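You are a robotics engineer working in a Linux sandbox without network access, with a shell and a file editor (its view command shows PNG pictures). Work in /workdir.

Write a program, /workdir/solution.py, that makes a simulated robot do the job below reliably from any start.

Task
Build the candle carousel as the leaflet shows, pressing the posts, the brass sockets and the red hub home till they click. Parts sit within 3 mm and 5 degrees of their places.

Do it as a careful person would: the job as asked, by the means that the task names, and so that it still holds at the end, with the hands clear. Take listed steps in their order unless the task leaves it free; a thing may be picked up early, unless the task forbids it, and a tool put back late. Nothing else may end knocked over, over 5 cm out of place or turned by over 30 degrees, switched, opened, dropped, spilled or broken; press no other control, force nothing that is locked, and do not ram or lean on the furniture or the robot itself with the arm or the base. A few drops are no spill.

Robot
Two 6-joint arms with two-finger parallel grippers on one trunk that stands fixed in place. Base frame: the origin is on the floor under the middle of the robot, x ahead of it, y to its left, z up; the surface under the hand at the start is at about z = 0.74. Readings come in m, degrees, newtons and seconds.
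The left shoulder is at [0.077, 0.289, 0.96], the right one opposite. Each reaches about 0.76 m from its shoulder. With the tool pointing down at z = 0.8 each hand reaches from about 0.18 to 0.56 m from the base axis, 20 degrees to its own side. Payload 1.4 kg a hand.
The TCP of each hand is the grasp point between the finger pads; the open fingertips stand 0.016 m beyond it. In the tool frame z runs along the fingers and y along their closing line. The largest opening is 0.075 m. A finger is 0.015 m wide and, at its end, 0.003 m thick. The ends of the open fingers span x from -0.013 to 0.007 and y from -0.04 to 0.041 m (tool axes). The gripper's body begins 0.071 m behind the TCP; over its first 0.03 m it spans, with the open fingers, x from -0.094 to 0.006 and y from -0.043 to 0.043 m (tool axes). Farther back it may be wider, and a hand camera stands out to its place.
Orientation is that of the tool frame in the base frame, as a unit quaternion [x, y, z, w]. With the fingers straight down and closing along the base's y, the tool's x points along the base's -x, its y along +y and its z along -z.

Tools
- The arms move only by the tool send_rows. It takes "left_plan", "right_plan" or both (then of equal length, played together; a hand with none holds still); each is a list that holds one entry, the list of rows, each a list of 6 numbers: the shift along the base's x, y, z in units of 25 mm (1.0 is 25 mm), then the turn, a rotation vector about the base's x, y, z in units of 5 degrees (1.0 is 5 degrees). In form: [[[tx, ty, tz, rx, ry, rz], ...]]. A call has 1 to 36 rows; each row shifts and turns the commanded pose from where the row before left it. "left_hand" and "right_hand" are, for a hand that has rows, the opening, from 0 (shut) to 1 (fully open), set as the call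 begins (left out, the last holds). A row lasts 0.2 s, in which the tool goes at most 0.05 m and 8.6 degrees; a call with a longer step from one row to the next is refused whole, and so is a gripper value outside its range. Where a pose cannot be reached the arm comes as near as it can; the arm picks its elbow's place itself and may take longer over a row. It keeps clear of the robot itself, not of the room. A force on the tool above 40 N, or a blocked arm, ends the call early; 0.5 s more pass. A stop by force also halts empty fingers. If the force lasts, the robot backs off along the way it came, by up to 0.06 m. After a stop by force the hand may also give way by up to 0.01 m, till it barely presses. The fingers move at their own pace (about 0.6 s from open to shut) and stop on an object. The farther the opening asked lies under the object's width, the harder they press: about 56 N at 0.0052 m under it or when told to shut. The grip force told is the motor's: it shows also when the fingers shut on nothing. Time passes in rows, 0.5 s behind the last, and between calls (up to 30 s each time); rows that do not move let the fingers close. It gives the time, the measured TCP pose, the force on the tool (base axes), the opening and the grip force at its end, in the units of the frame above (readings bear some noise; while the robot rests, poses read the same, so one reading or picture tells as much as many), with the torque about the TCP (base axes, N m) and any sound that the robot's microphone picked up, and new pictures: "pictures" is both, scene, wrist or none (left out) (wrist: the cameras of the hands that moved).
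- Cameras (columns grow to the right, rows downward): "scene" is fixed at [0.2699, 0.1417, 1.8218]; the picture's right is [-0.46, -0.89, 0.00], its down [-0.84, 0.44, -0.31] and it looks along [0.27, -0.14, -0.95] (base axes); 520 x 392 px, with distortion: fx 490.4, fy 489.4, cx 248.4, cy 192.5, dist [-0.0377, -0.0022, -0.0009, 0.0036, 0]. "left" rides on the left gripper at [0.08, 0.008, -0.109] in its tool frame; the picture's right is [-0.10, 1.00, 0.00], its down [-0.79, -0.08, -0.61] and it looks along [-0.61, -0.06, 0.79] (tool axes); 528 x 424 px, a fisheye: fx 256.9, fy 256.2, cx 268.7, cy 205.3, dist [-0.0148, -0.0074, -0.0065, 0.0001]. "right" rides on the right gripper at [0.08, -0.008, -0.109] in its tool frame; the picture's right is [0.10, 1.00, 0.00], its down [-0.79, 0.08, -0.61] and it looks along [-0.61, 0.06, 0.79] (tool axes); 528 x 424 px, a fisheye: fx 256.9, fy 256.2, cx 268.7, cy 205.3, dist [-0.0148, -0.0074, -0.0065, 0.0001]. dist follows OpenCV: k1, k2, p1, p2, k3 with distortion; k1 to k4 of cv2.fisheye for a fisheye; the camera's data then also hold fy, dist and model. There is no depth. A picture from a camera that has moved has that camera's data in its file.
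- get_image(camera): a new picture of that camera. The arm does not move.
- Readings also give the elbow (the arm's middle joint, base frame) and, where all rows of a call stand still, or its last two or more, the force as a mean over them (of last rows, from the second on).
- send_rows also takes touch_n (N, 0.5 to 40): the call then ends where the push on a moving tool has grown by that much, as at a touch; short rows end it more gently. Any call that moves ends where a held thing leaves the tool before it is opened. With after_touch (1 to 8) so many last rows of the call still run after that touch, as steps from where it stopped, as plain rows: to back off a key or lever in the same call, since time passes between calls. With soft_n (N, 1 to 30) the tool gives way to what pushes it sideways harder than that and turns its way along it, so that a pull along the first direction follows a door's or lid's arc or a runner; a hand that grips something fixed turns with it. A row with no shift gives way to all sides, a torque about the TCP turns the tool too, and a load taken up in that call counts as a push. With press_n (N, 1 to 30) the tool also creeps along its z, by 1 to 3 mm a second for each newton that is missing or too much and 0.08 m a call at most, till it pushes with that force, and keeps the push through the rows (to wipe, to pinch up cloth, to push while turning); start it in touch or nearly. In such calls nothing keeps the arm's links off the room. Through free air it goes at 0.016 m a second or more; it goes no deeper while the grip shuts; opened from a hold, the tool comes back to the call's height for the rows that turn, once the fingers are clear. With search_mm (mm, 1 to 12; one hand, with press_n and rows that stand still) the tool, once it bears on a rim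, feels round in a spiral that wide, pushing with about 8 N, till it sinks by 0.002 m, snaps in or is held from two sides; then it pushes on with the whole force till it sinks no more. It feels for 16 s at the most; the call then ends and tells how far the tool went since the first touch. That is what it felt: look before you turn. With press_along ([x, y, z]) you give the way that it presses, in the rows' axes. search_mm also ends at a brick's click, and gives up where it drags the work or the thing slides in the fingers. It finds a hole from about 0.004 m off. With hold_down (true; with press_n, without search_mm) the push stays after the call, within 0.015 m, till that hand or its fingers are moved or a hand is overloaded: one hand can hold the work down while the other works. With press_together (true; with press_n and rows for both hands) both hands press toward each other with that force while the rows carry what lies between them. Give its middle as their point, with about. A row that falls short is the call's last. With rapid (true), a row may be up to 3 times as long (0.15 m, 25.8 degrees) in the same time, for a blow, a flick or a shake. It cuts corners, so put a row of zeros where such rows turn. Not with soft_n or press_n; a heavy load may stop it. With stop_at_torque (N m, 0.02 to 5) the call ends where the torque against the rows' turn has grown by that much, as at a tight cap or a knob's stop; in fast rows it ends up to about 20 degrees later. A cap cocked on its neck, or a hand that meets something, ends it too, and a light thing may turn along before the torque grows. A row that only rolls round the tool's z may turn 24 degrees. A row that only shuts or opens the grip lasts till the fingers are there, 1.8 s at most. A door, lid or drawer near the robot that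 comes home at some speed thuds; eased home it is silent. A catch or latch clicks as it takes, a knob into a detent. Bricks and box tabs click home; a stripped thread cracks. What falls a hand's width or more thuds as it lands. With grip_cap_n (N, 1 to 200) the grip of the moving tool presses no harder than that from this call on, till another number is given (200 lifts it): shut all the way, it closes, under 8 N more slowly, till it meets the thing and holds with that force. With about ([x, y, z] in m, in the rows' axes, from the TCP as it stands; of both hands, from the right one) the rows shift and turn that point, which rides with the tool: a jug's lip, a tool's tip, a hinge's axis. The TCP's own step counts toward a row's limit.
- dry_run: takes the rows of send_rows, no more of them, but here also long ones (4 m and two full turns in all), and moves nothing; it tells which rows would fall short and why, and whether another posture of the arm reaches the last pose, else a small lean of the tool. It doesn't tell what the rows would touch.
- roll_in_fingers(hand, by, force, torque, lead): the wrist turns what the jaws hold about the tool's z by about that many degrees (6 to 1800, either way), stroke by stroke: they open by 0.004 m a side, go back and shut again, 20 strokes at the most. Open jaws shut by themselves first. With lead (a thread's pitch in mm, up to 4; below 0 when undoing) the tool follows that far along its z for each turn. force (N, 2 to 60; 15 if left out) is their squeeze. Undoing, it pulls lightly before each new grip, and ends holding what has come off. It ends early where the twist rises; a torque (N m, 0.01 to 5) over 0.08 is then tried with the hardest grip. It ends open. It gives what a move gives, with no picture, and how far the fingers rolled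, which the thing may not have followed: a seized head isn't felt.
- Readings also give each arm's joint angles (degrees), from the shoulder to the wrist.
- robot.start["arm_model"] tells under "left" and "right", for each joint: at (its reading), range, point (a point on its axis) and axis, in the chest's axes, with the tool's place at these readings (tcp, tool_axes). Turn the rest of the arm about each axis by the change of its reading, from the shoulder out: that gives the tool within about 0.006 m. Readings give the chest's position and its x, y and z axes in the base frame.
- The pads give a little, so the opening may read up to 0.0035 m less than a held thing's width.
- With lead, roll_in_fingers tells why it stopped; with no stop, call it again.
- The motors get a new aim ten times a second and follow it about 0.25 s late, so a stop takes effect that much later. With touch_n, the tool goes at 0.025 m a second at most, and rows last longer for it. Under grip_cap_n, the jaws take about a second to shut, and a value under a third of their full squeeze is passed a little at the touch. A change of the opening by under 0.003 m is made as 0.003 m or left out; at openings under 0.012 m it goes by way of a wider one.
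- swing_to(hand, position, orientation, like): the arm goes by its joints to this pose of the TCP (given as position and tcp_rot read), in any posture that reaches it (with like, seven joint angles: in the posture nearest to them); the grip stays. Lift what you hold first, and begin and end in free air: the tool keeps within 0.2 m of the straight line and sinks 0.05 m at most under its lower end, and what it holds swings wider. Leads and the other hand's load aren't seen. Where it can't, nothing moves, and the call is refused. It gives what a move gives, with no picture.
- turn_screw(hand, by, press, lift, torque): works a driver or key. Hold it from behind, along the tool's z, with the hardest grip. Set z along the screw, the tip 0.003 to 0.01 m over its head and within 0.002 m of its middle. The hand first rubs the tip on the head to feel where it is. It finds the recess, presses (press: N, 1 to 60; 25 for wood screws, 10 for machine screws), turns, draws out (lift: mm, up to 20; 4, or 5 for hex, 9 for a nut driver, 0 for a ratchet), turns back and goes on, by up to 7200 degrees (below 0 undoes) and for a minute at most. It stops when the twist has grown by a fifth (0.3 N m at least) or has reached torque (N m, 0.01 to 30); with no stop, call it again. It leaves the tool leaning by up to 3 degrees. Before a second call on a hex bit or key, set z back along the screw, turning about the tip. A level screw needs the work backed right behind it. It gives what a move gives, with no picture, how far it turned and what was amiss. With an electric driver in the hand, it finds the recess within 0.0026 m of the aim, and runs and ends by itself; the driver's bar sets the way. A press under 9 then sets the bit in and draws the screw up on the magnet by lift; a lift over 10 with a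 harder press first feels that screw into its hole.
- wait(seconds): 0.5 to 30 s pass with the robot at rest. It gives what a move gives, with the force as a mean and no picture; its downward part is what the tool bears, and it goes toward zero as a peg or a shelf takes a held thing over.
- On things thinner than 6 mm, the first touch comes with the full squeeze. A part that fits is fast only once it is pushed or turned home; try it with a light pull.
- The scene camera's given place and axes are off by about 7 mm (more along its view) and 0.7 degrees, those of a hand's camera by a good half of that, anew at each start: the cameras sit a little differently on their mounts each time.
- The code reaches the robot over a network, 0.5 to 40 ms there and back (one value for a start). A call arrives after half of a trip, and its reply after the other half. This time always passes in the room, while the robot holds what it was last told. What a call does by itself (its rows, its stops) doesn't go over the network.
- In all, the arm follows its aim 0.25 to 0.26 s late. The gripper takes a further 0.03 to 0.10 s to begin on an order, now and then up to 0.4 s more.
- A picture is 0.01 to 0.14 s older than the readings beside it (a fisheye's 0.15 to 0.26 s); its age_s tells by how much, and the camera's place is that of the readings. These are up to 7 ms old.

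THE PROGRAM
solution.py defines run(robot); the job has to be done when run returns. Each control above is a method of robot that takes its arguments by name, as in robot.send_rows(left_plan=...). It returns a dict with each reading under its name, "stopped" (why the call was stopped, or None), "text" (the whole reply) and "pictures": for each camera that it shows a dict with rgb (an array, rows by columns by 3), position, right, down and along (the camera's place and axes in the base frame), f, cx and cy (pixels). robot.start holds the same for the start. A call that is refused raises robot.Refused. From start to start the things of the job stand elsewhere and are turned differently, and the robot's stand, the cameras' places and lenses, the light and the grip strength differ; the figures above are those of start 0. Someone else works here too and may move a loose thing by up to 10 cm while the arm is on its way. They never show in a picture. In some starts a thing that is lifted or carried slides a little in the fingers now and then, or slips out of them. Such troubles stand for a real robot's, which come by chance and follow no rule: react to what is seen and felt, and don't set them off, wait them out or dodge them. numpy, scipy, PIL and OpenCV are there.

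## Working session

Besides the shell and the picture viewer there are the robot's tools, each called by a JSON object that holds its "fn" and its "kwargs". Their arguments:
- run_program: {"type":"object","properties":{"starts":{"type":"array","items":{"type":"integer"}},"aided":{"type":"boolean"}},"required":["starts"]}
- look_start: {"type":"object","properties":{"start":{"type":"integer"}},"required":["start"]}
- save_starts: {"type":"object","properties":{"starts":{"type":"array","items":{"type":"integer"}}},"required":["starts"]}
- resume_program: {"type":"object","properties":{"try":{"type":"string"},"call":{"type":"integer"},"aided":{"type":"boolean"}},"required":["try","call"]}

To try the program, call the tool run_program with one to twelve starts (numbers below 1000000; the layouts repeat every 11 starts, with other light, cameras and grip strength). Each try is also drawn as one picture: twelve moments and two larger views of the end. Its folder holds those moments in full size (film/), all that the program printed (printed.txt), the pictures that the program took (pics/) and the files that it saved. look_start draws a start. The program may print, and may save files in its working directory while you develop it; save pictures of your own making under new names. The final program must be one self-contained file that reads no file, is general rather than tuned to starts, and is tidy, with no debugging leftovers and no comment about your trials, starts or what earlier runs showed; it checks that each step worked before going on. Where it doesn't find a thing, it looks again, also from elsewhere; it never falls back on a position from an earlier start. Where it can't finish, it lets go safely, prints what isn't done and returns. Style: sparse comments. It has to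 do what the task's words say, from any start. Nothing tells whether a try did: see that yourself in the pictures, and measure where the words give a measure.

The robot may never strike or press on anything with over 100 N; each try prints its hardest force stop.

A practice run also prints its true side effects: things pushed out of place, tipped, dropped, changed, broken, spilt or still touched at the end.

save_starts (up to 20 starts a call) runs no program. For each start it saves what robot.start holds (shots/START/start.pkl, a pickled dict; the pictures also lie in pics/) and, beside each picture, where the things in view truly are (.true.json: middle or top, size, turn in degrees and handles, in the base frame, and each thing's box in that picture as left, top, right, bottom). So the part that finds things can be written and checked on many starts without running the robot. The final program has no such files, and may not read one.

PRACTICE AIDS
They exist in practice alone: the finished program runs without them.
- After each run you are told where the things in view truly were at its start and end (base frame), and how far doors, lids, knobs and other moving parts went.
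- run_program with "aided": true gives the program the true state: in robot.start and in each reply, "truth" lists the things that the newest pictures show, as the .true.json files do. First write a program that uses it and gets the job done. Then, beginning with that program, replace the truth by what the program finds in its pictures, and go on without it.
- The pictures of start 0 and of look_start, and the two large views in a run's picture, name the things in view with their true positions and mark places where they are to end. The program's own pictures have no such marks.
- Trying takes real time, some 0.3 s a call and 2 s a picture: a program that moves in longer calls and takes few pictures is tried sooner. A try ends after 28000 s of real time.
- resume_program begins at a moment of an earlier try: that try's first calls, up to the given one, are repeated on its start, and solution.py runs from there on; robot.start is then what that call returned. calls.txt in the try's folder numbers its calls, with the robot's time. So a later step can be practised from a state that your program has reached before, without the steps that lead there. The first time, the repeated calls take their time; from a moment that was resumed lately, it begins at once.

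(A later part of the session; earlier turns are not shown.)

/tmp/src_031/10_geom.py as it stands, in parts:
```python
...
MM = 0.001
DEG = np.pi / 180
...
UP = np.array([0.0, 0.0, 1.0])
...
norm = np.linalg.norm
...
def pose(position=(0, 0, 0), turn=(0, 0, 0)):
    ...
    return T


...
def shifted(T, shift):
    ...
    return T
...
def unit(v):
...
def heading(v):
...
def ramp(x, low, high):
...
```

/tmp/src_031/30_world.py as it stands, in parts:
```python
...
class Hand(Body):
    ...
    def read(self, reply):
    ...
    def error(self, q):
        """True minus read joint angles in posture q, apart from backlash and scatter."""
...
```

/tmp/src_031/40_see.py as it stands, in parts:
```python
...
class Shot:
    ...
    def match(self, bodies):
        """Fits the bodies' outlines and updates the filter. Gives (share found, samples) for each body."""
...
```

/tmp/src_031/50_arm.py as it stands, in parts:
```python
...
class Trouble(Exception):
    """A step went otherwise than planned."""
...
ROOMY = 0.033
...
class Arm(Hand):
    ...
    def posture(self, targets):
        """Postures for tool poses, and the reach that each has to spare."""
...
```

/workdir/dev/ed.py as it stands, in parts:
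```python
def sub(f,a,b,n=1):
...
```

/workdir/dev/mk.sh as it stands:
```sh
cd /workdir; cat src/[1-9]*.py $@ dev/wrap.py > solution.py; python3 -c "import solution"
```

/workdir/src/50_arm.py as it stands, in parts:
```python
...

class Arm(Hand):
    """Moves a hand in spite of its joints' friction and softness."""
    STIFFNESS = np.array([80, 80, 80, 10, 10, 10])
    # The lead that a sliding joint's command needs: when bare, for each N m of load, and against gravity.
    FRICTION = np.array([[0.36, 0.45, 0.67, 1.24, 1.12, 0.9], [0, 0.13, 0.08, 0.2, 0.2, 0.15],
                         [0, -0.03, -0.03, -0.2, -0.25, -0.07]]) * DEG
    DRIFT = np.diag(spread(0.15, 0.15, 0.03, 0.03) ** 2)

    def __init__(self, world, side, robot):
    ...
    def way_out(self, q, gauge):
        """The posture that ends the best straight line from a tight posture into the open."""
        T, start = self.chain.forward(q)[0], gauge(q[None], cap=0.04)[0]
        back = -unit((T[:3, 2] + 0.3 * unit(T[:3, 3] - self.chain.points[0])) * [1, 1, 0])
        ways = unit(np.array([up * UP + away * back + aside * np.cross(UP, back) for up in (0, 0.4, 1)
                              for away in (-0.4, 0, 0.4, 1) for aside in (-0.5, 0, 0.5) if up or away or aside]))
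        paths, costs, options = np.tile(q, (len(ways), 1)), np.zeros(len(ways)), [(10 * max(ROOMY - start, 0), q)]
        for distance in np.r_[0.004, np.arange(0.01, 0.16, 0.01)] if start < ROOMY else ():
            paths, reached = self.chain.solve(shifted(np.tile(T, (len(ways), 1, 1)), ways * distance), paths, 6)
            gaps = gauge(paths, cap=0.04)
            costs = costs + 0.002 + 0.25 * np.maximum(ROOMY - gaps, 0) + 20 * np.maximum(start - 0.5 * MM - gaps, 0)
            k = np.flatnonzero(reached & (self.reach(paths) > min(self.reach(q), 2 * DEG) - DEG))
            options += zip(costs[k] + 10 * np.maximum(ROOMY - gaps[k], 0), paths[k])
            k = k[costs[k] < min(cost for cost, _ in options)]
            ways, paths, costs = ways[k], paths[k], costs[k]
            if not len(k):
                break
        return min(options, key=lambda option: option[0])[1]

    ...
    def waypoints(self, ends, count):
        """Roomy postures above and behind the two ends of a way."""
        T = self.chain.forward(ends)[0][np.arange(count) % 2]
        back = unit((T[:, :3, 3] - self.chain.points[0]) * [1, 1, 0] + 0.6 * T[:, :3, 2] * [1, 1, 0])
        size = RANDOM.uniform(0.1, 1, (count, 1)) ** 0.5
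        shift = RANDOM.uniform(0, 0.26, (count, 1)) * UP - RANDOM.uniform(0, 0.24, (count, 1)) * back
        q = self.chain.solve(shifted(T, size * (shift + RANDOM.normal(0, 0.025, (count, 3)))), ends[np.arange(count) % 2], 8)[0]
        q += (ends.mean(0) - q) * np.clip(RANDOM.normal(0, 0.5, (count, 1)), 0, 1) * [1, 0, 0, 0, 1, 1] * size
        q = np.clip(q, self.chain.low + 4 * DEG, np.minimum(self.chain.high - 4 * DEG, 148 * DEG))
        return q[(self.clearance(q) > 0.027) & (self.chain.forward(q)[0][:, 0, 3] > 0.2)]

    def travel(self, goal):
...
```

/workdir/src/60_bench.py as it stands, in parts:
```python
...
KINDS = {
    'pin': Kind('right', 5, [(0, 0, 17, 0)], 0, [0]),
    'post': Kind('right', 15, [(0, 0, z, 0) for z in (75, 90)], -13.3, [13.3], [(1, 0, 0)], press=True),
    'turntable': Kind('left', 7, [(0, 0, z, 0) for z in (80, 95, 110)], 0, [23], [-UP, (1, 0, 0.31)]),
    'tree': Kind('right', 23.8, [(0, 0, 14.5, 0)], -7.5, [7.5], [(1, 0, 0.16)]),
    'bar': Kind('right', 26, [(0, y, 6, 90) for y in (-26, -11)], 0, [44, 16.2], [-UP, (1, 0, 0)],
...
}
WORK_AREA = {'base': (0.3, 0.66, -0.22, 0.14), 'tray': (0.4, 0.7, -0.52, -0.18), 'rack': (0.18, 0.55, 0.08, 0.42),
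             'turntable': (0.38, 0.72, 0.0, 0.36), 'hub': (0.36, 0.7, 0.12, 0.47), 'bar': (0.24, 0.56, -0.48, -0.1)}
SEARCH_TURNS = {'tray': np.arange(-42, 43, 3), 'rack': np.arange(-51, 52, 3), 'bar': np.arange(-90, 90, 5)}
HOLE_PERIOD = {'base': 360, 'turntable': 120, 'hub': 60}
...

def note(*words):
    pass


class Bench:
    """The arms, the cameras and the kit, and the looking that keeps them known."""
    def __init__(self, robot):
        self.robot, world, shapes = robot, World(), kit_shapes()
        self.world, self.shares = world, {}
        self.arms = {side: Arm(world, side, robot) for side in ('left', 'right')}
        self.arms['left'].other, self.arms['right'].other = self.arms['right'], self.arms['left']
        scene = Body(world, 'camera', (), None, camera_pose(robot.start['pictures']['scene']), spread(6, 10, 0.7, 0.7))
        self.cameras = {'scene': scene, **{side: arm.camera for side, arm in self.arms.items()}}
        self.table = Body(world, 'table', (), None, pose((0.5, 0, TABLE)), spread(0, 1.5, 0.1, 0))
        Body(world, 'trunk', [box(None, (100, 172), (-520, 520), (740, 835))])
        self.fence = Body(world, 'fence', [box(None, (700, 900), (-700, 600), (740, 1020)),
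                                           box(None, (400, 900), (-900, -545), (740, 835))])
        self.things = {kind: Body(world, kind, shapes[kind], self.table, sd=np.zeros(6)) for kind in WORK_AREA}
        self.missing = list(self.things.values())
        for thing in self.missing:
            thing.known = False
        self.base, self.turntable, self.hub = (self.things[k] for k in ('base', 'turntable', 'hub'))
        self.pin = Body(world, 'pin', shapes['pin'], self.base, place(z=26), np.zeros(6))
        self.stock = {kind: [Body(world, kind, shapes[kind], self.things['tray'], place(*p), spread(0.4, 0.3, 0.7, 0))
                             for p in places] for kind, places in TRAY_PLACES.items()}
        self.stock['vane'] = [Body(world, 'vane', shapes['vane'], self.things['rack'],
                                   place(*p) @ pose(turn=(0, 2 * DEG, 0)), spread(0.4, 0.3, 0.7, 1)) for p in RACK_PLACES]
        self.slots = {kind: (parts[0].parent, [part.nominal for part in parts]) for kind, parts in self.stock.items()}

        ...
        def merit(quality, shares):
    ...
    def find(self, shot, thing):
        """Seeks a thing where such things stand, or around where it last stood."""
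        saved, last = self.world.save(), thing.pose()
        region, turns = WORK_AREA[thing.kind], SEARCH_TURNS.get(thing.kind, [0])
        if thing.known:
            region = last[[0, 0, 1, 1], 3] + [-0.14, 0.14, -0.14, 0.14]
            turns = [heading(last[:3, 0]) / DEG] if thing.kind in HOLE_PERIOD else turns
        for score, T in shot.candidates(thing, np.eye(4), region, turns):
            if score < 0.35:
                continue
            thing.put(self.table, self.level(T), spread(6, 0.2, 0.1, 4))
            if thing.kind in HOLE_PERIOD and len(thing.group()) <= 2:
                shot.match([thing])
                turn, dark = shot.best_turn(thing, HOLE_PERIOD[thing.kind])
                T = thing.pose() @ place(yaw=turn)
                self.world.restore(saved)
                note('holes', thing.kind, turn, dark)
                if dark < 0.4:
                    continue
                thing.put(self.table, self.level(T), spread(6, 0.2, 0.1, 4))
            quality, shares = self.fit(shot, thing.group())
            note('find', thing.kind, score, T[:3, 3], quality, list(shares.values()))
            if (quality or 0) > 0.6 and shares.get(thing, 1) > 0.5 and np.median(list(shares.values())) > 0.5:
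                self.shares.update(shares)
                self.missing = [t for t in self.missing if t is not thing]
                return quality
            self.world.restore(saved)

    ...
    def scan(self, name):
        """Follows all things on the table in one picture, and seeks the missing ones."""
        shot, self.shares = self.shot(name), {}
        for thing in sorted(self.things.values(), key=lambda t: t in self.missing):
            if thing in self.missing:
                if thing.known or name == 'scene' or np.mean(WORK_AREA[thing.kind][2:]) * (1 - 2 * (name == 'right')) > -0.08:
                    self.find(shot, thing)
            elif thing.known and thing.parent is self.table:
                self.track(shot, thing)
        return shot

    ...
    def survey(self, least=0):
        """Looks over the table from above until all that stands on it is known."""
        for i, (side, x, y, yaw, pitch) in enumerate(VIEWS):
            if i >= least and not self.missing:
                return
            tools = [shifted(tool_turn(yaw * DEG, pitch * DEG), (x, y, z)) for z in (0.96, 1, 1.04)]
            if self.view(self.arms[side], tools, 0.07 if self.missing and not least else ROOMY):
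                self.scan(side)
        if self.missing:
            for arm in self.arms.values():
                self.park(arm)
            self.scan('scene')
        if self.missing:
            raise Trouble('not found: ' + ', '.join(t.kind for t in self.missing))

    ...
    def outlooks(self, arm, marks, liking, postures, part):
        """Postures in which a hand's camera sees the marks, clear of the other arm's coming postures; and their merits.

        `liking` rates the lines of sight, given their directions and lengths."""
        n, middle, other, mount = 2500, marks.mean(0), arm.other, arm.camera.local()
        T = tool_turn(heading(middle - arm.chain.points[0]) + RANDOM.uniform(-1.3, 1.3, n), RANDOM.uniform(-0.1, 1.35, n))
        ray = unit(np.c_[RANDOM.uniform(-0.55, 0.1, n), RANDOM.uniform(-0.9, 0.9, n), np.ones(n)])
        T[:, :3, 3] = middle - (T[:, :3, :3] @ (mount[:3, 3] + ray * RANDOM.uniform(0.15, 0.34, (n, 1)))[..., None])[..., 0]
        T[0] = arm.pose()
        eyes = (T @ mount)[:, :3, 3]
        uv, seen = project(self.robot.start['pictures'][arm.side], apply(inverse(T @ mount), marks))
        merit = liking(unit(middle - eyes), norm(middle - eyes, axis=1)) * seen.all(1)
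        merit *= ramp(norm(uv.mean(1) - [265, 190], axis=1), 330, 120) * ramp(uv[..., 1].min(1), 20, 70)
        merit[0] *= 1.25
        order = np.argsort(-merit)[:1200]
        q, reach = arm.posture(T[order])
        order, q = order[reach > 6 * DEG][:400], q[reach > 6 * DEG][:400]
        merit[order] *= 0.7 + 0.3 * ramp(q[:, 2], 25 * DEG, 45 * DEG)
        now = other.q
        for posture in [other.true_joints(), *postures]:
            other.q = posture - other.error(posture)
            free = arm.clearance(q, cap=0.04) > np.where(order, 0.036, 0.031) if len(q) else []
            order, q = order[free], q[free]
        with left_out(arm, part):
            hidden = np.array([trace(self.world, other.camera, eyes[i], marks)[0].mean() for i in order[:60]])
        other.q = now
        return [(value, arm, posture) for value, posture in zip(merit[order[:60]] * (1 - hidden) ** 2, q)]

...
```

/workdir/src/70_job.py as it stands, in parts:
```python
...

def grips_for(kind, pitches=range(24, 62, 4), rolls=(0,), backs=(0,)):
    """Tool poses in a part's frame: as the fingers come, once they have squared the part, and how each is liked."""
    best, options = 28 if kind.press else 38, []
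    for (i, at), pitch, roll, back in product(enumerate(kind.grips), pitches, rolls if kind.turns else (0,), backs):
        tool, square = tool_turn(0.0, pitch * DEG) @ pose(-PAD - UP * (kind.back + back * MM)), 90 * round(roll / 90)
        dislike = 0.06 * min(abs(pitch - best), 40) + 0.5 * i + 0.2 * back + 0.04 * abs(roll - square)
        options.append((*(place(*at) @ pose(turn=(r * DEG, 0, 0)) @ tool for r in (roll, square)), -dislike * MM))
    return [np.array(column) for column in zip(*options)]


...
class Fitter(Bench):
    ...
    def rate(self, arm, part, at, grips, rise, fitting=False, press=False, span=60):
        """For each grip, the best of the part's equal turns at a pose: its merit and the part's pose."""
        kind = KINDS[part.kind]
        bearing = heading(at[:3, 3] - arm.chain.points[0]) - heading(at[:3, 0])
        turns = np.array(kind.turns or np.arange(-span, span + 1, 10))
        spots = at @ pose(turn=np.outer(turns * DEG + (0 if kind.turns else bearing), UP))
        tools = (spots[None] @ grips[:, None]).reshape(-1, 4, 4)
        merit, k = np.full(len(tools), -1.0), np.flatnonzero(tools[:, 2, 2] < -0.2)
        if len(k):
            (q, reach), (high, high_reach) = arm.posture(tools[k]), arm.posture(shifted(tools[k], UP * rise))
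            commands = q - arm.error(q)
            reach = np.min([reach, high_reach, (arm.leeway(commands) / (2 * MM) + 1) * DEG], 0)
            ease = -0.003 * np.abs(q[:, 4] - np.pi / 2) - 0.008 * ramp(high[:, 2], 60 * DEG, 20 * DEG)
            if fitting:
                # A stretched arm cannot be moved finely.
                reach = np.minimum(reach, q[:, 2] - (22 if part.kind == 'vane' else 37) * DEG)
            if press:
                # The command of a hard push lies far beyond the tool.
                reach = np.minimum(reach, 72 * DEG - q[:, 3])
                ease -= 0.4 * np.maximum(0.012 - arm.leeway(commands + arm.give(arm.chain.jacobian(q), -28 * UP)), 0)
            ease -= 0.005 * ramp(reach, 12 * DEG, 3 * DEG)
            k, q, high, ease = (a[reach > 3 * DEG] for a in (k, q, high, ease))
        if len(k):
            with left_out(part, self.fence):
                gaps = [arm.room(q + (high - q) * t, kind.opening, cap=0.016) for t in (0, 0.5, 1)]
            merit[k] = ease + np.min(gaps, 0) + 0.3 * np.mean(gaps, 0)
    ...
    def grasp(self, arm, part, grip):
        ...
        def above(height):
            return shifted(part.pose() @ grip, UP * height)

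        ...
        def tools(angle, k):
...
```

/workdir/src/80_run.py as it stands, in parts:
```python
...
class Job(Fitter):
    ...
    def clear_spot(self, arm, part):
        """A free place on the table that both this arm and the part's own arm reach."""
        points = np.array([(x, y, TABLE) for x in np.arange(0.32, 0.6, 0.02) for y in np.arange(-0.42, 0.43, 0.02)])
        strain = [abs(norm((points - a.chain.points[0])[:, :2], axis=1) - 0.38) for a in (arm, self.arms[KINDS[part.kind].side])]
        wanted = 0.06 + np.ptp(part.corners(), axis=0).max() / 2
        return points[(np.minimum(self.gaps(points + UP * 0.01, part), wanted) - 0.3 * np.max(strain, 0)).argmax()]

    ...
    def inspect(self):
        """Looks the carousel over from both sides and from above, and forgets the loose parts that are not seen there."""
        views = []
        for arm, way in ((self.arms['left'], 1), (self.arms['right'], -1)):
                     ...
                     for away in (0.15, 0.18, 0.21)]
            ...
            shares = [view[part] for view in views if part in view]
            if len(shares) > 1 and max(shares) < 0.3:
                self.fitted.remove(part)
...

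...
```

```bash
cd /workdir/dev; cat > /tmp/e.py <<'E'
from ed import *
sub('a','''class Arm(Hand):''','''def backed(tools, distance):
    """Tool poses drawn back upward, within the plane between the fingers."""
    across = tools[..., :3, 1]
    return shifted(tools, unit(UP - across * across[..., 2:]) * distance)


class Arm(Hand):''')
sub('j','arm.posture(shifted(tools[k], UP * rise))','arm.posture(backed(tools[k], rise))')
sub('j','return shifted(part.pose() @ grip, UP * height)','return backed(part.pose() @ grip, height)')
sub('j','''                reach = np.minimum(reach, q[:, 2] - (22 if part.kind == 'vane' else 37) * DEG)
''','''                reach = np.minimum(reach, q[:, 2] - (22 if part.kind == 'vane' else 37) * DEG)
                ease -= 0.014 * (part.kind == 'vane') * ramp((high - arm.error(high))[:, 2], 46 * DEG, 35 * DEG)
''')
sub('j','def grips_for(kind, pitches=range(24, 62, 4),','def grips_for(kind, pitches=range(24, 62, 2),')
sub('a','''            costs = costs + 0.002 + 0.25 * np.maximum(ROOMY - gaps, 0) + 20 * np.maximum(start - 0.5 * MM - gaps, 0)
''','''            costs = costs + 0.002 + 0.25 * np.maximum(ROOMY - gaps, 0) + 20 * np.maximum(start - 0.5 * MM - gaps, 0)
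            costs += 0.02 * ramp(paths[:, 2], 42 * DEG, 20 * DEG)
''')
sub('a','''        q = np.clip(q, self.chain.low + 4 * DEG, np.minimum(self.chain.high - 4 * DEG, 148 * DEG))
''','''        q = np.clip(q, self.chain.low + 4 * DEG, np.minimum(self.chain.high - 4 * DEG, 148 * DEG))
        q[:, 2] = np.maximum(q[:, 2], 42 * DEG)
''')
sub('b','''        order, q = order[reach > 6 * DEG][:400], q[reach > 6 * DEG][:400]
        merit[order] *= 0.7 + 0.3 * ramp(q[:, 2], 25 * DEG, 45 * DEG)
''','''        k = np.flatnonzero((reach > 6 * DEG) & (q[:, 2] > 32 * DEG))[:400]
        order, q = order[k], q[k]
        merit[order] *= 0.7 + 0.3 * ramp(q[:, 2], 32 * DEG, 48 * DEG)
''')
sub('80_run','''        strain = [abs(norm((points - a.chain.points[0])[:, :2], axis=1) - 0.38) for a in (arm, self.arms[KINDS[part.kind].side])]
''','''        spans = [(points - a.chain.points[0]).T for a in (arm, self.arms[KINDS[part.kind].side])]
        strain = [abs(np.hypot(*span[:2]) - 0.38) + 0.4 * np.maximum(abs(heading(span)) - 35 * DEG, 0) for span in spans]
''')
E
PYTHONPATH=.:$PYTHONPATH python3 /tmp/e.py; grep -h -E "TROUBLE" ../runs/02[0-9]*/notes.txt ../runs/03[01]*/notes.txt | cut -d' ' -f3-12 | sed 's/_fp.*//' | sort | uniq -c | sort -rn | head -30; tail -22 ../runs/032_start75/notes.txt | cut -c1-330
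```

```text
     33 there is no room to fit the vane
     30 injected drop
     25 the right arm stopped: out of reach
     15 the socket is not where it was
     15 the socket does not go in
     12 the socket is lost
     11 there is no room to fit the tree
      9 not found: base
      8 the socket was not gripped
      7 the base is not where it was
      6 the right arm cannot reach that far
      6 the left arm fell short: the arm would meet the
      6 not found: base, base
      2 the vane cannot be fitted from that grip
      2 the socket has moved
      2 the socket does not go home
      2 stopped in row 8 (right hand): the held thing left
      1 the socket is not in its place
      1 the right arm stopped: stopped in row 6 (right hand):
      1 the right arm stopped in row 9 (right hand): the
      1 the right arm stopped in row 14 (right hand): the
      1 the left arm stopped in row 18 (right hand): the
      1 the hub has moved take grasp look
      1 stopped in row 7 (right hand): the held thing left
      1 stopped in row 3 (right hand): the force on the
      1 stopped in row 17 (right hand): the held thing left
      1 stopped in row 15 (right hand): the held thing left
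      1 stopped in row 13 (right hand): the held thing left
1592   fit left base:0.92/11 hub:0.70/114 bar:0.79/27 post:0.88/28 cand:0.90/24 cand:0.93/9 sock:0.64/17 vane:0.86/121 vane:0.81/94 vane:0.91/69 vane:0.86/119 vane:0.86/112 vane:0.71/71 s3.9
1593   fit right base:0.92/62 turn:0.57/87 hub:0.46/34 bar:0.61/59 post:0.83/38 cand:0.92/20 cand:0.87/11 cand:0.92/21 tree:0.02/30 tree:0.83/32 tree:0.72/11 sock:0.59/27 sock:0.50/12 sock:0.61/30 vane:0.76/55 vane:0.90/68 vane:0.57/38 vane:0.58/15 vane:0.60/55 vane:0.79/81 s2.7
1593   fit right base:0.92/62 turn:0.57/87 hub:0.46/34 bar:0.62/59 post:0.85/38 cand:0.92/20 cand:0.87/11 cand:0.92/21 tree:0.83/32 tree:0.71/11 sock:0.58/27 sock:0.50/12 sock:0.60/30 vane:0.76/55 vane:0.90/68 vane:0.58/38 vane:0.61/14 vane:0.60/55 vane:0.80/81 s2.8
1593   fit right base:0.92/63 turn:0.57/87 hub:0.47/34 bar:0.63/59 post:0.85/38 cand:0.92/20 cand:0.89/10 cand:0.92/21 tree:0.02/32 tree:0.84/32 tree:0.73/11 sock:0.58/27 sock:0.48/12 sock:0.62/30 vane:0.76/55 vane:0.90/68 vane:0.57/38 vane:0.58/15 vane:0.61/55 vane:0.80/81 s2.3
1593   fit right base:0.92/63 turn:0.58/87 hub:0.49/34 bar:0.62/59 post:0.84/38 cand:0.92/20 cand:0.89/10 cand:0.92/21 tree:0.85/32 tree:0.74/11 sock:0.58/27 sock:0.53/12 sock:0.61/29 vane:0.76/56 vane:0.90/68 vane:0.57/38 vane:0.58/15 vane:0.60/55 vane:0.80/81 s2.4
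1593   fit right base:0.92/63 turn:0.56/88 hub:0.46/33 bar:0.62/59 post:0.84/38 cand:0.92/20 cand:0.87/11 cand:0.92/21 tree:0.02/31 tree:0.85/31 tree:0.73/11 sock:0.59/27 sock:0.48/12 sock:0.62/30 vane:0.76/55 vane:0.90/68 vane:0.57/38 vane:0.57/15 vane:0.60/55 vane:0.79/82 s2.2
1593   fit right base:0.92/62 turn:0.56/88 hub:0.47/33 bar:0.61/59 post:0.84/38 cand:0.92/20 cand:0.87/11 cand:0.92/21 tree:0.84/32 tree:0.72/11 sock:0.59/27 sock:0.48/12 sock:0.60/30 vane:0.76/55 vane:0.90/68 vane:0.57/38 vane:0.57/16 vane:0.60/55 vane:0.79/82 s2.3
1593 placed vane [-0.19 0.07 -0.35 -0.46 1.18 -0.21] 0.795 [477.4 -22.9 944.6]
1593 withdraw [-10.5 9.4 14.1]
1594 route 3 0 9
1596 route 3 0 3
1599   fit scene base:0.85/70 turn:0.61/40 hub:0.24/46 bar:0.66/51 post:0.71/5 cand:0.10/3 cand:0.93/3 cand:0.30/3 tree:0.89/18 tree:0.51/7 sock:0.82/14 sock:0.34/3 vane:0.86/32 vane:0.85/42 vane:0.84/30 vane:0.88/28 vane:0.85/41 vane:0.80/42 s1.4
1599   fit scene base:0.85/70 turn:0.61/40 bar:0.66/51 post:0.72/5 cand:0.10/3 cand:0.93/3 cand:0.31/3 tree:0.90/17 tree:0.50/7 sock:0.83/14 sock:0.35/3 vane:0.86/32 vane:0.85/42 vane:0.84/30 vane:0.88/28 vane:0.85/41 vane:0.80/42 s1.5
1600   fit left base:0.82/86 turn:0.68/114 hub:0.84/5 bar:0.67/39 cand:0.85/3 cand:0.91/27 cand:0.91/22 tree:0.11/20 tree:0.72/11 tree:0.73/13 sock:0.85/15 sock:0.81/34 sock:0.60/24 vane:0.61/3 vane:0.59/7 vane:0.86/24 vane:0.62/13 vane:0.14/3 vane:0.67/15 s2.2
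1600   fit left base:0.81/85 turn:0.68/114 hub:0.84/5 bar:0.67/39 cand:0.84/3 cand:0.91/27 cand:0.91/22 tree:0.72/11 tree:0.73/13 sock:0.85/15 sock:0.81/34 sock:0.60/24 vane:0.61/3 vane:0.60/7 vane:0.86/24 vane:0.62/13 vane:0.15/3 vane:0.67/15 s2.3
1600   fit left base:0.81/85 turn:0.68/115 hub:0.84/5 bar:0.67/39 cand:0.83/3 cand:0.91/27 cand:0.91/22 tree:0.10/21 tree:0.69/12 tree:0.74/12 sock:0.81/16 sock:0.82/34 sock:0.59/24 vane:0.60/3 vane:0.59/7 vane:0.83/25 vane:0.62/13 vane:0.14/3 vane:0.66/15 s2.2
1600   fit left base:0.81/85 turn:0.68/116 hub:0.84/5 bar:0.67/39 cand:0.83/3 cand:0.91/27 cand:0.91/22 tree:0.72/13 tree:0.74/12 sock:0.81/16 sock:0.81/34 sock:0.61/24 vane:0.61/3 vane:0.61/7 vane:0.83/25 vane:0.62/13 vane:0.15/3 vane:0.66/15 s2.2
1600   fit left base:0.81/86 turn:0.68/114 hub:0.84/5 bar:0.68/40 cand:0.85/3 cand:0.91/27 cand:0.91/22 tree:0.11/21 tree:0.71/11 tree:0.72/13 sock:0.85/15 sock:0.82/34 sock:0.60/24 vane:0.67/2 vane:0.64/7 vane:0.83/26 vane:0.60/13 vane:0.17/3 vane:0.64/16 s1.2
1600   fit left base:0.81/86 turn:0.68/114 hub:0.84/5 bar:0.68/40 cand:0.84/3 cand:0.91/27 cand:0.91/22 tree:0.71/12 tree:0.72/13 sock:0.85/15 sock:0.83/34 sock:0.61/24 vane:0.70/2 vane:0.67/7 vane:0.83/26 vane:0.60/13 vane:0.18/3 vane:0.64/16 s1.2
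1601   fit right base:0.90/101 turn:0.72/109 hub:0.88/19 bar:0.77/39 post:0.82/29 cand:0.91/11 cand:0.92/9 cand:0.92/26 tree:0.09/10 tree:0.84/20 tree:0.89/18 sock:0.57/12 sock:0.65/23 sock:0.51/33 vane:0.81/14 vane:0.75/18 vane:0.76/2 vane:0.75/14 vane:0.84/8 vane:0.80/12 s1.5
1601 route 2 0 1
1602 route 2 0 1
```

```bash
cd /workdir/dev; cat > /tmp/e.py <<'E'
from ed import *
sub('80_run','if len(shares) > 1 and max(shares) < 0.3:','if shares and max(shares) < min(0.16 * len(shares), 0.3):')
sub('b','''        region, turns = WORK_AREA[thing.kind], SEARCH_TURNS.get(thing.kind, [0])
''','''        region, turns = USUAL_AREA[thing.kind], USUAL_TURNS.get(thing.kind, [0])
        if self.thorough:
            region, turns = WHOLE_TABLE, np.arange(-180, 180, 4) if thing.kind in USUAL_TURNS else turns
''')
sub('b','''                if thing.known or name == 'scene' or np.mean(WORK_AREA[thing.kind][2:]) * (1 - 2 * (name == 'right')) > -0.08:
''','''                across = np.mean(USUAL_AREA[thing.kind][2:]) * {'left': -1, 'right': 1, 'scene': 0}[name]
                if thing.known or self.thorough or across < 0.08:
''')
sub('b','''        if self.missing:
            raise Trouble('not found: ' ''','''        if self.missing:
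            self.thorough = True
            raise Trouble('not found: ' ''')
sub('b','self.world, self.shares = world, {}','self.world, self.shares, self.thorough = world, {}, False')
sub('b','''WORK_AREA = {'base': (0.3, 0.66, -0.22, 0.14), 'tray': (0.4, 0.7, -0.52, -0.18), 'rack': (0.18, 0.55, 0.08, 0.42),
             'turntable': (0.38, 0.72, 0.0, 0.36), 'hub': (0.36, 0.7, 0.12, 0.47), 'bar': (0.24, 0.56, -0.48, -0.1)}
SEARCH_TURNS =''','''# Things are sought here first (x and y ranges in m, turns in degrees), and then all over the table.
USUAL_AREA = {'base': (0.3, 0.66, -0.22, 0.14), 'tray': (0.4, 0.7, -0.52, -0.18), 'rack': (0.18, 0.55, 0.08, 0.42),
              'turntable': (0.38, 0.72, 0.0, 0.36), 'hub': (0.36, 0.7, 0.12, 0.47), 'bar': (0.24, 0.56, -0.48, -0.1)}
WHOLE_TABLE = (0.18, 0.8, -0.6, 0.6)
USUAL_TURNS =''')
sub('b','WORK_AREA','USUAL_AREA',0)
E
PYTHONPATH=.:$PYTHONPATH python3 /tmp/e.py; grep -n "WORK_AREA\|SEARCH_TURNS" ../src/*.py; 
cat > /tmp/chk.py <<'E'
import glob,re
for d in sorted(glob.glob('/workdir/runs/031*')):
    lines=[l for l in open(d+'/notes.txt')]
    i=max(k for k,l in enumerate(lines) if ' placed ' in l); views={}
    for l in lines[i:]:
        if '  fit' in l: views.setdefault(l.split()[2],l)
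    out=[]
    for c,l in views.items():
        out.append(c+' '+' '.join(w for w in l.split() if re.match('(tree|cand|vane):',w) and float(w[5:9])<0.45 and int(w.split('/')[1])>=10))
    print(d[-7:],out)
E
python3 /tmp/chk.py
```

```text
start64 ['scene ', 'left tree:0.41/17 vane:0.43/14', 'right ']
start65 ['scene ', 'left ', 'right vane:0.26/14']
start66 ['scene ', 'left ', 'right tree:0.41/19']
start67 ['scene ', 'left tree:0.19/20', 'right ']
start68 ['scene ', 'left vane:0.20/21', 'right ']
start69 ['scene ', 'left ', 'right ']
start70 ['scene ', 'left ', 'right vane:0.18/13']
start71 ['scene ', 'left ', 'right vane:0.13/16']
start72 ['scene ', 'left tree:0.21/20', 'right ']
```

```bash
cd /workdir/dev; cat > final.py <<'E'
import glob,re,ast,sys
s=''.join(open(f).read() for f in sorted(glob.glob('/workdir/src/[1-9]*.py')))
s=s.replace('def note(*words):\n    pass\n\n\n','')
s='\n'.join(l for l in s.split('\n') if not re.match(r'\s*(note\(|U = |self\.last = )',l))
s=re.sub(r'\n{4,}','\n\n\n',s).rstrip('\n')+'\n'
open(sys.argv[1],'w').write(s)
t=ast.parse(s)
names={n.id for n in ast.walk(t) if isinstance(n,ast.Name) and isinstance(n.ctx,ast.Load)}|{n.attr for n in ast.walk(t) if isinstance(n,ast.Attribute) and isinstance(n.ctx,ast.Load)}
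for n in ast.walk(t):
    if isinstance(n,(ast.FunctionDef,ast.ClassDef)) and n.name not in names and not n.name.startswith('__'): print('unused def',n.name)
    if isinstance(n,ast.Name) and isinstance(n.ctx,ast.Store) and n.id not in names and n.id!='_': print('unused name',n.id,n.lineno)
    if isinstance(n,ast.Attribute) and isinstance(n.ctx,ast.Store) and n.attr not in names: print('unused attr',n.attr,n.lineno)
    if isinstance(n,(ast.Import,ast.ImportFrom)):
        for a in n.names:
            if (a.asname or a.name) not in names: print('unused import',a.name)
    if isinstance(n,ast.FunctionDef):
        loads={m.id for m in ast.walk(n) if isinstance(m,ast.Name) and isinstance(m.ctx,ast.Load)}
        for m in ast.walk(n):
            if isinstance(m,ast.Name) and isinstance(m.ctx,ast.Store) and m.id not in loads and m.id!='_': print('unused local',n.name,m.id,m.lineno)
        for a in n.args.args:
            if a.arg not in loads and a.arg!='self': print('unused arg',n.name,a.arg)
print(len(s.split('\n')),'lines; longest',max(map(len,s.split('\n'))), 'over 130:',[i+1 for i,l in enumerate(s.split('\n')) if len(l)>130])
E
python3 final.py /tmp/final.py; python3 -m pyflakes /tmp/final.py 2>&1 | head -3; sh mk.sh
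```

```text
unused def run
unused local take_outlook merit 1522
2268 lines; longest 149 over 130: [783, 843, 1117, 1533, 1846, 1909, 2077, 2222]
python3.13: No module named pyflakes
```

{"fn": "run_program", "kwargs": {"starts": [74,75,76,77,78,79,80,81,84], "aided": true}}

```text
start 74: the program ran to its end; ended at 1867 s after 1010 calls; force stops 0; side effects: none; picture: runs/033_start74/film.png
truly, at the start (base frame, m): carousel base middle [0.53, -0.028, 0.765], turned -91.0 degrees; turntable middle [0.554, 0.179, 0.825], turned -92.0 degrees; fir tree middle [0.505, -0.203, 0.785], turned 7.0 degrees; small candle middle [0.571, -0.321, 0.782], turned 7.0 degrees; fir tree middle [0.511, -0.253, 0.785], turned 7.0 degrees; small candle middle [0.577, -0.37, 0.782], turned 7.0 degrees; fir tree middle [0.517, -0.302, 0.785], turned 7.0 degrees; small candle middle [0.583, -0.42, 0.782], turned 7.0 degrees; cross bar middle [0.395, -0.323, 0.746], turned -90.0 degrees; vane middle [0.362, 0.387, 0.766], turned 10.0 degrees; vane middle [0.37, 0.342, 0.766], turned 10.0 degrees; vane middle [0.378, 0.298, 0.766], turned 10.0 degrees; vane middle [0.385, 0.254, 0.766], turned 10.0 degrees; vane middle [0.393, 0.209, 0.766], turned 10.0 degrees; vane middle [0.401, 0.165, 0.766], turned 10.0 degrees; turned post middle [0.56, -0.222, 0.828], turned 7.0 degrees
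truly, at the end (base frame, m): carousel base middle [0.467, -0.02, 0.765], turned -97.0 degrees; turntable middle [0.467, -0.02, 0.853], turned 112.0 degrees; fir tree middle [0.501, -0.006, 0.802], turned 171.0 degrees; small candle middle [0.556, -0.032, 0.804], turned 77.0 degrees; fir tree middle [0.462, -0.057, 0.802], turned 167.0 degrees; small candle middle [0.425, 0.06, 0.804], turned 50.0 degrees; fir tree middle [0.438, 0.002, 0.802], turned -74.0 degrees; small candle middle [0.406, -0.087, 0.804], turned 41.0 degrees; cross bar middle [0.467, -0.02, 0.9], turned -97.0 degrees; vane middle [0.507, -0.074, 0.947], turned -53.0 degrees; vane middle [0.533, -0.012, 0.947], turned 7.0 degrees; vane middle [0.493, 0.042, 0.947], turned 67.0 degrees; vane middle [0.426, 0.034, 0.947], turned 127.0 degrees; vane middle [0.4, -0.028, 0.947], turned -173.0 degrees; vane middle [0.44, -0.082, 0.947], turned -113.0 degrees; turned post middle [0.457, -0.098, 0.83], turned 25.0 degrees
The carousel is built.
cpu 428 calls 1010

start 75: the program ran to its end; ended at 1964 s after 1124 calls; force stops 0; side effects: none; picture: runs/033_start75/film.png
truly, at the start (base frame, m): carousel base middle [0.529, -0.039, 0.765], turned -96.0 degrees; turntable middle [0.543, 0.188, 0.825], turned -84.0 degrees; fir tree middle [0.541, -0.223, 0.785], turned 8.0 degrees; small candle middle [0.611, -0.339, 0.782], turned 8.0 degrees; fir tree middle [0.548, -0.272, 0.785], turned 8.0 degrees; small candle middle [0.618, -0.388, 0.782], turned 8.0 degrees; fir tree middle [0.556, -0.322, 0.785], turned 8.0 degrees; small candle middle [0.625, -0.438, 0.782], turned 8.0 degrees; cross bar middle [0.426, -0.305, 0.746], turned -106.0 degrees; vane middle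 [0.423, 0.361, 0.766], turned -28.0 degrees; vane middle [0.403, 0.321, 0.766], turned -28.0 degrees; vane middle [0.382, 0.281, 0.766], turned -28.0 degrees; vane middle [0.361, 0.241, 0.766], turned -28.0 degrees; vane middle [0.34, 0.201, 0.766], turned -28.0 degrees; vane middle [0.319, 0.161, 0.766], turned -28.0 degrees; turned post middle [0.596, -0.24, 0.828], turned 8.0 degrees
truly, at the end (base frame, m): carousel base middle [0.468, -0.018, 0.765], turned -95.0 degrees; turntable middle [0.468, -0.018, 0.853], turned 39.0 degrees; fir tree middle [0.492, -0.047, 0.802], turned 111.0 degrees; small candle middle [0.557, -0.026, 0.804], turned 92.0 degrees; fir tree middle [0.432, -0.024, 0.802], turned 52.0 degrees; small candle middle [0.423, 0.059, 0.804], turned 51.0 degrees; fir tree middle [0.482, 0.017, 0.802], turned -13.0 degrees; small candle middle [0.41, -0.087, 0.804], turned 43.0 degrees; cross bar middle [0.468, -0.018, 0.9], turned -95.0 degrees; vane middle [0.515, -0.066, 0.947], turned -46.0 degrees; vane middle [0.486, 0.047, 0.947], turned 74.0 degrees; vane middle [0.421, 0.03, 0.947], turned 134.0 degrees; vane middle [0.403, -0.035, 0.947], turned -166.0 degrees; vane middle [0.45, -0.083, 0.947], turned -106.0 degrees; vane middle [0.533, -0.001, 0.947], turned 14.0 degrees; turned post middle [0.461, -0.096, 0.83], turned 29.0 degrees
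The carousel is built.
cpu 424 calls 1124

start 76: the program ran to its end; ended at 1820 s after 993 calls; force stops 0; side effects: none; picture: runs/033_start76/film.png
truly, at the start (base frame, m): carousel base middle [0.496, -0.037, 0.765], turned -92.0 degrees; turntable middle [0.556, 0.167, 0.825], turned -80.0 degrees; fir tree middle [0.574, -0.217, 0.785], turned -8.0 degrees; small candle middle [0.607, -0.349, 0.782], turned -8.0 degrees; fir tree middle [0.567, -0.267, 0.785], turned -8.0 degrees; small candle middle [0.6, -0.398, 0.782], turned -8.0 degrees; fir tree middle [0.56, -0.316, 0.785], turned -8.0 degrees; small candle middle [0.593, -0.447, 0.782], turned -8.0 degrees; cross bar middle [0.43, -0.317, 0.746], turned -67.0 degrees; vane middle [0.405, 0.347, 0.766], turned -3.0 degrees; vane middle [0.402, 0.302, 0.766], turned -3.0 degrees; vane middle [0.4, 0.257, 0.766], turned -3.0 degrees; vane middle [0.398, 0.212, 0.766], turned -3.0 degrees; vane middle [0.395, 0.167, 0.766], turned -3.0 degrees; vane middle [0.393, 0.122, 0.766], turned -3.0 degrees; turned post middle [0.622, -0.25, 0.828], turned -8.0 degrees
truly, at the end (base frame, m): carousel base middle [0.466, -0.052, 0.765], turned -88.0 degrees; turntable middle [0.466, -0.052, 0.853], turned 146.0 degrees; fir tree middle [0.486, -0.021, 0.802], turned -123.0 degrees; small candle middle [0.555, -0.049, 0.804], turned 73.0 degrees; fir tree middle [0.482, -0.085, 0.802], turned -171.0 degrees; small candle middle [0.411, 0.02, 0.803], turned 36.0 degrees; fir tree middle [0.429, -0.05, 0.802], turned -68.0 degrees; small candle middle [0.417, -0.128, 0.804], turned 24.0 degrees; cross bar middle [0.466, -0.052, 0.9], turned 92.0 degrees; vane middle [0.513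, -0.1, 0.947], turned -46.0 degrees; vane middle [0.531, -0.036, 0.947], turned 14.0 degrees; vane middle [0.484, 0.013, 0.947], turned 74.0 degrees; vane middle [0.419, -0.004, 0.947], turned 134.0 degrees; vane middle [0.4, -0.068, 0.947], turned -166.0 degrees; vane middle [0.447, -0.117, 0.947], turned -106.0 degrees; turned post middle [0.468, -0.13, 0.83], turned 12.0 degrees
The carousel is built.
cpu 390 calls 993

start 77: the program ran to its end; ended at 2417 s after 1245 calls; force stops 0; side effects: none; picture: runs/033_start77/film.png
truly, at the start (base frame, m): carousel base middle [0.484, -0.053, 0.765], turned -90.0 degrees; turntable middle [0.603, 0.161, 0.825], turned -97.0 degrees; fir tree middle [0.532, -0.232, 0.785], turned 1.0 degrees; small candle middle [0.586, -0.356, 0.782], turned 1.0 degrees; fir tree middle [0.533, -0.282, 0.785], turned 1.0 degrees; small candle middle [0.587, -0.406, 0.782], turned 1.0 degrees; fir tree middle [0.533, -0.332, 0.785], turned 1.0 degrees; small candle middle [0.587, -0.456, 0.782], turned 1.0 degrees; cross bar middle [0.385, -0.33, 0.746], turned -100.0 degrees; vane middle [0.473, 0.332, 0.766], turned -12.0 degrees; vane middle [0.463, 0.288, 0.766], turned -12.0 degrees; vane middle [0.453, 0.244, 0.766], turned -12.0 degrees; vane middle [0.444, 0.2, 0.766], turned -12.0 degrees; vane middle [0.434, 0.156, 0.766], turned -12.0 degrees; vane middle [0.424, 0.112, 0.766], turned -12.0 degrees; turned post middle [0.584, -0.256, 0.828], turned 1.0 degrees
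truly, at the end (base frame, m): carousel base middle [0.461, -0.07, 0.765], turned -91.0 degrees; turntable middle [0.461, -0.07, 0.853], turned 21.0 degrees; fir tree middle [0.474, -0.104, 0.802], turned 92.0 degrees; small candle middle [0.551, -0.073, 0.804], turned 83.0 degrees; fir tree middle [0.425, -0.064, 0.802], turned 11.0 degrees; small candle middle [0.411, 0.004, 0.804], turned 44.0 degrees; fir tree middle [0.485, -0.041, 0.802], turned -39.0 degrees; small candle middle [0.408, -0.143, 0.804], turned 31.0 degrees; cross bar middle [0.462, -0.07, 0.9], turned -91.0 degrees; vane middle [0.505, -0.122, 0.947], turned -50.0 degrees; vane middle [0.528, -0.058, 0.947], turned 10.0 degrees; vane middle [0.484, -0.007, 0.947], turned 70.0 degrees; vane middle [0.418, -0.018, 0.947], turned 130.0 degrees; vane middle [0.395, -0.082, 0.947], turned -170.0 degrees; vane middle [0.439, -0.133, 0.947], turned -110.0 degrees; turned post middle [0.46, -0.148, 0.83], turned -7.0 degrees
The carousel is built.
cpu 749 calls 1245

start 78: the program ran to its end; ended at 1822 s after 1014 calls; force stops 0; side effects: none; picture: runs/033_start78/film.png
truly, at the start (base frame, m): carousel base middle [0.502, -0.034, 0.765], turned -93.0 degrees; turntable middle [0.562, 0.169, 0.825], turned -93.0 degrees; fir tree middle [0.571, -0.233, 0.785], turned -7.0 degrees; small candle middle [0.608, -0.363, 0.782], turned -7.0 degrees; fir tree middle [0.566, -0.282, 0.785], turned -7.0 degrees; small candle middle [0.603, -0.413, 0.782], turned -7.0 degrees; fir tree middle [0.56, -0.332, 0.785], turned -7.0 degrees; small candle middle [0.597, -0.462, 0.782], turned -7.0 degrees; cross bar middle [0.384, -0.299, 0.746], turned -80.0 degrees; vane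 middle [0.37, 0.376, 0.766], turned 16.0 degrees; vane middle [0.383, 0.332, 0.766], turned 16.0 degrees; vane middle [0.395, 0.289, 0.766], turned 16.0 degrees; vane middle [0.408, 0.246, 0.766], turned 16.0 degrees; vane middle [0.42, 0.203, 0.766], turned 16.0 degrees; vane middle [0.433, 0.16, 0.766], turned 16.0 degrees; turned post middle [0.62, -0.264, 0.828], turned -7.0 degrees
truly, at the end (base frame, m): carousel base middle [0.464, -0.018, 0.765], turned -92.0 degrees; turntable middle [0.464, -0.018, 0.853], turned 38.0 degrees; fir tree middle [0.487, -0.047, 0.802], turned 93.0 degrees; small candle middle [0.554, -0.023, 0.804], turned 79.0 degrees; fir tree middle [0.427, -0.024, 0.802], turned 21.0 degrees; small candle middle [0.415, 0.057, 0.804], turned 41.0 degrees; fir tree middle [0.478, 0.016, 0.802], turned -29.0 degrees; small candle middle [0.41, -0.09, 0.804], turned 32.0 degrees; cross bar middle [0.464, -0.019, 0.9], turned 88.0 degrees; vane middle [0.51, -0.067, 0.947], turned -47.0 degrees; vane middle [0.53, -0.003, 0.947], turned 13.0 degrees; vane middle [0.483, 0.046, 0.947], turned 73.0 degrees; vane middle [0.418, 0.031, 0.947], turned 133.0 degrees; vane middle [0.399, -0.034, 0.947], turned -167.0 degrees; vane middle [0.445, -0.083, 0.947], turned -107.0 degrees; turned post middle [0.461, -0.096, 0.83], turned 16.0 degrees
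The carousel is built.
cpu 411 calls 1014

start 79: the program ran to its end; ended at 2262 s after 1265 calls; force stops 0; side effects: none; picture: runs/033_start79/film.png
truly, at the start (base frame, m): carousel base middle [0.538, -0.04, 0.765], turned -89.0 degrees; turntable middle [0.623, 0.176, 0.825], turned -100.0 degrees; fir tree middle [0.526, -0.251, 0.785], turned 7.0 degrees; small candle middle [0.592, -0.369, 0.782], turned 7.0 degrees; fir tree middle [0.532, -0.301, 0.785], turned 7.0 degrees; small candle middle [0.598, -0.419, 0.782], turned 7.0 degrees; fir tree middle [0.538, -0.35, 0.785], turned 7.0 degrees; small candle middle [0.604, -0.468, 0.782], turned 7.0 degrees; cross bar middle [0.367, -0.28, 0.746], turned -116.0 degrees; vane middle [0.446, 0.362, 0.766], turned -6.0 degrees; vane middle [0.441, 0.318, 0.766], turned -6.0 degrees; vane middle [0.436, 0.273, 0.766], turned -6.0 degrees; vane middle [0.431, 0.228, 0.766], turned -6.0 degrees; vane middle [0.426, 0.183, 0.766], turned -6.0 degrees; vane middle [0.422, 0.139, 0.766], turned -6.0 degrees; turned post middle [0.58, -0.27, 0.828], turned 7.0 degrees
truly, at the end (base frame, m): carousel base middle [0.463, -0.043, 0.765], turned -93.0 degrees; turntable middle [0.463, -0.043, 0.853], turned 146.0 degrees; fir tree middle [0.484, -0.013, 0.802], turned -131.0 degrees; small candle middle [0.553, -0.05, 0.804], turned 84.0 degrees; fir tree middle [0.479, -0.077, 0.802], turned -167.0 degrees; small candle middle [0.416, 0.033, 0.804], turned 62.0 degrees; fir tree middle [0.426, -0.041, 0.802], turned -32.0 degrees; small candle middle [0.408, -0.114, 0.804], turned 53.0 degrees; cross bar middle [0.464, -0.043, 0.9], turned -93.0 degrees; vane middle [0.506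, -0.096, 0.947], turned -51.0 degrees; vane middle [0.53, -0.033, 0.947], turned 9.0 degrees; vane middle [0.487, 0.019, 0.947], turned 69.0 degrees; vane middle [0.421, 0.009, 0.947], turned 129.0 degrees; vane middle [0.397, -0.054, 0.947], turned -171.0 degrees; vane middle [0.439, -0.106, 0.947], turned -111.0 degrees; turned post middle [0.458, -0.121, 0.83], turned 30.0 degrees
The carousel is built.
cpu 512 calls 1265

start 80: the program ran to its end; ended at 1471 s after 730 calls; force stops 0; side effects: none; picture: runs/033_start80/film.png
truly, at the start (base frame, m): carousel base middle [0.492, -0.046, 0.765], turned -89.0 degrees; turntable middle [0.554, 0.153, 0.825], turned -82.0 degrees; fir tree middle [0.549, -0.215, 0.785], turned -10.0 degrees; small candle middle [0.579, -0.347, 0.782], turned -10.0 degrees; fir tree middle [0.541, -0.264, 0.785], turned -10.0 degrees; small candle middle [0.571, -0.396, 0.782], turned -10.0 degrees; fir tree middle [0.532, -0.313, 0.785], turned -10.0 degrees; small candle middle [0.563, -0.445, 0.782], turned -10.0 degrees; cross bar middle [0.396, -0.309, 0.746], turned -99.0 degrees; vane middle [0.421, 0.394, 0.766], turned -6.0 degrees; vane middle [0.416, 0.349, 0.766], turned -6.0 degrees; vane middle [0.411, 0.304, 0.766], turned -6.0 degrees; vane middle [0.406, 0.26, 0.766], turned -6.0 degrees; vane middle [0.401, 0.215, 0.766], turned -6.0 degrees; vane middle [0.396, 0.17, 0.766], turned -6.0 degrees; turned post middle [0.596, -0.248, 0.828], turned -10.0 degrees
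truly, at the end (base frame, m): carousel base middle [0.402, -0.04, 0.765], turned -130.0 degrees; turntable middle [0.402, -0.04, 0.853], turned 47.0 degrees; fir tree middle [0.429, -0.065, 0.802], turned 103.0 degrees; small candle middle [0.574, -0.346, 0.782], turned -10.0 degrees; fir tree middle [0.367, -0.051, 0.802], turned 36.0 degrees; small candle middle [0.565, -0.395, 0.782], turned -10.0 degrees; fir tree middle [0.411, -0.004, 0.802], turned -31.0 degrees; small candle middle [0.556, -0.444, 0.782], turned -10.0 degrees; cross bar middle [0.402, -0.04, 0.9], turned -130.0 degrees; vane middle [0.421, 0.394, 0.766], turned -6.0 degrees; vane middle [0.416, 0.349, 0.766], turned -6.0 degrees; vane middle [0.411, 0.304, 0.766], turned -6.0 degrees; vane middle [0.406, 0.26, 0.766], turned -6.0 degrees; vane middle [0.401, 0.215, 0.766], turned -6.0 degrees; vane middle [0.396, 0.17, 0.766], turned -6.0 degrees; turned post middle [0.352, -0.1, 0.83], turned -27.0 degrees
Gave up: not found: base
Not fitted: socket, candle, candle, candle, hub, vane, vane, vane, vane, vane, vane
cpu 476 calls 730

start 81: the program ran to its end; ended at 1847 s after 1026 calls; force stops 0; side effects: none; picture: runs/033_start81/film.png
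truly, at the start (base frame, m): carousel base middle [0.471, -0.027, 0.765], turned -90.0 degrees; turntable middle [0.576, 0.164, 0.825], turned -87.0 degrees; fir tree middle [0.565, -0.228, 0.785], turned 0.0 degrees; small candle middle [0.618, -0.352, 0.782], turned 0.0 degrees; fir tree middle [0.565, -0.278, 0.785], turned 0.0 degrees; small candle middle [0.618, -0.402, 0.782], turned 0.0 degrees; fir tree middle [0.566, -0.328, 0.785], turned 0.0 degrees; small candle middle [0.618, -0.452, 0.782], turned 0.0 degrees; cross bar middle [0.402, -0.26, 0.746], turned -110.0 degrees; vane middle [0.397, 0.414, 0.766], turned 5.0 degrees; vane middle [0.401, 0.369, 0.766], turned 5.0 degrees; vane middle [0.405, 0.324, 0.766], turned 5.0 degrees; vane middle [0.408, 0.279, 0.766], turned 5.0 degrees; vane middle [0.412, 0.235, 0.766], turned 5.0 degrees; vane middle [0.416, 0.19, 0.766], turned 5.0 degrees; turned post middle [0.617, -0.252, 0.828], turned 0.0 degrees
truly, at the end (base frame, m): carousel base middle [0.467, -0.017, 0.765], turned -88.0 degrees; turntable middle [0.467, -0.017, 0.853], turned 12.0 degrees; fir tree middle [0.475, -0.053, 0.802], turned 80.0 degrees; small candle middle [0.557, -0.015, 0.804], turned 85.0 degrees; fir tree middle [0.432, -0.005, 0.802], turned 23.0 degrees; small candle middle [0.413, 0.056, 0.804], turned 55.0 degrees; fir tree middle [0.495, 0.008, 0.802], turned -52.0 degrees; small candle middle [0.418, -0.092, 0.804], turned 46.0 degrees; cross bar middle [0.467, -0.016, 0.9], turned -88.0 degrees; vane middle [0.514, -0.065, 0.947], turned -46.0 degrees; vane middle [0.532, -0.001, 0.947], turned 14.0 degrees; vane middle [0.486, 0.048, 0.947], turned 74.0 degrees; vane middle [0.42, 0.032, 0.947], turned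 134.0 degrees; vane middle [0.402, -0.033, 0.947], turned -166.0 degrees; vane middle [0.448, -0.081, 0.947], turned -106.0 degrees; turned post middle [0.469, -0.095, 0.83], turned 22.0 degrees
The carousel is built.
cpu 402 calls 1026

start 84: the program ran to its end; ended at 1802 s after 993 calls; force stops 0; side effects: none; picture: runs/033_start84/film.png
truly, at the start (base frame, m): carousel base middle [0.493, -0.041, 0.765], turned -95.0 degrees; turntable middle [0.595, 0.155, 0.825], turned -90.0 degrees; fir tree middle [0.559, -0.237, 0.785], turned -9.0 degrees; small candle middle [0.592, -0.369, 0.782], turned -9.0 degrees; fir tree middle [0.551, -0.287, 0.785], turned -9.0 degrees; small candle middle [0.584, -0.418, 0.782], turned -9.0 degrees; fir tree middle [0.544, -0.336, 0.785], turned -9.0 degrees; small candle middle [0.577, -0.468, 0.782], turned -9.0 degrees; cross bar middle [0.365, -0.303, 0.746], turned -75.0 degrees; vane middle [0.481, 0.386, 0.766], turned -6.0 degrees; vane middle [0.477, 0.341, 0.766], turned -6.0 degrees; vane middle [0.472, 0.297, 0.766], turned -6.0 degrees; vane middle [0.468, 0.252, 0.766], turned -6.0 degrees; vane middle [0.463, 0.207, 0.766], turned -6.0 degrees; vane middle [0.458, 0.162, 0.766], turned -6.0 degrees; turned post middle [0.606, -0.27, 0.828], turned -9.0 degrees
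truly, at the end (base frame, m): carousel base middle [0.47, -0.02, 0.765], turned -92.0 degrees; turntable middle [0.47, -0.02, 0.853], turned 162.0 degrees; fir tree middle [0.482, 0.016, 0.802], turned -120.0 degrees; small candle middle [0.56, -0.023, 0.804], turned 78.0 degrees; fir tree middle [0.495, -0.047, 0.802], turned -147.0 degrees; small candle middle [0.42, 0.056, 0.804], turned 50.0 degrees; fir tree middle [0.434, -0.027, 0.802], turned -19.0 degrees; small candle middle [0.416, -0.091, 0.804], turned 40.0 degrees; cross bar middle [0.471, -0.02, 0.9], turned 88.0 degrees; vane middle [0.52, -0.065, 0.947], turned -43.0 degrees; vane middle [0.534, 0.001, 0.947], turned 17.0 degrees; vane middle [0.485, 0.046, 0.947], turned 77.0 degrees; vane middle [0.421, 0.026, 0.947], turned 137.0 degrees; vane middle [0.406, -0.04, 0.947], turned -163.0 degrees; vane middle [0.456, -0.085, 0.947], turned -103.0 degrees; turned post middle [0.467, -0.097, 0.83], turned 16.0 degrees
The carousel is built.
cpu 393 calls 993
```

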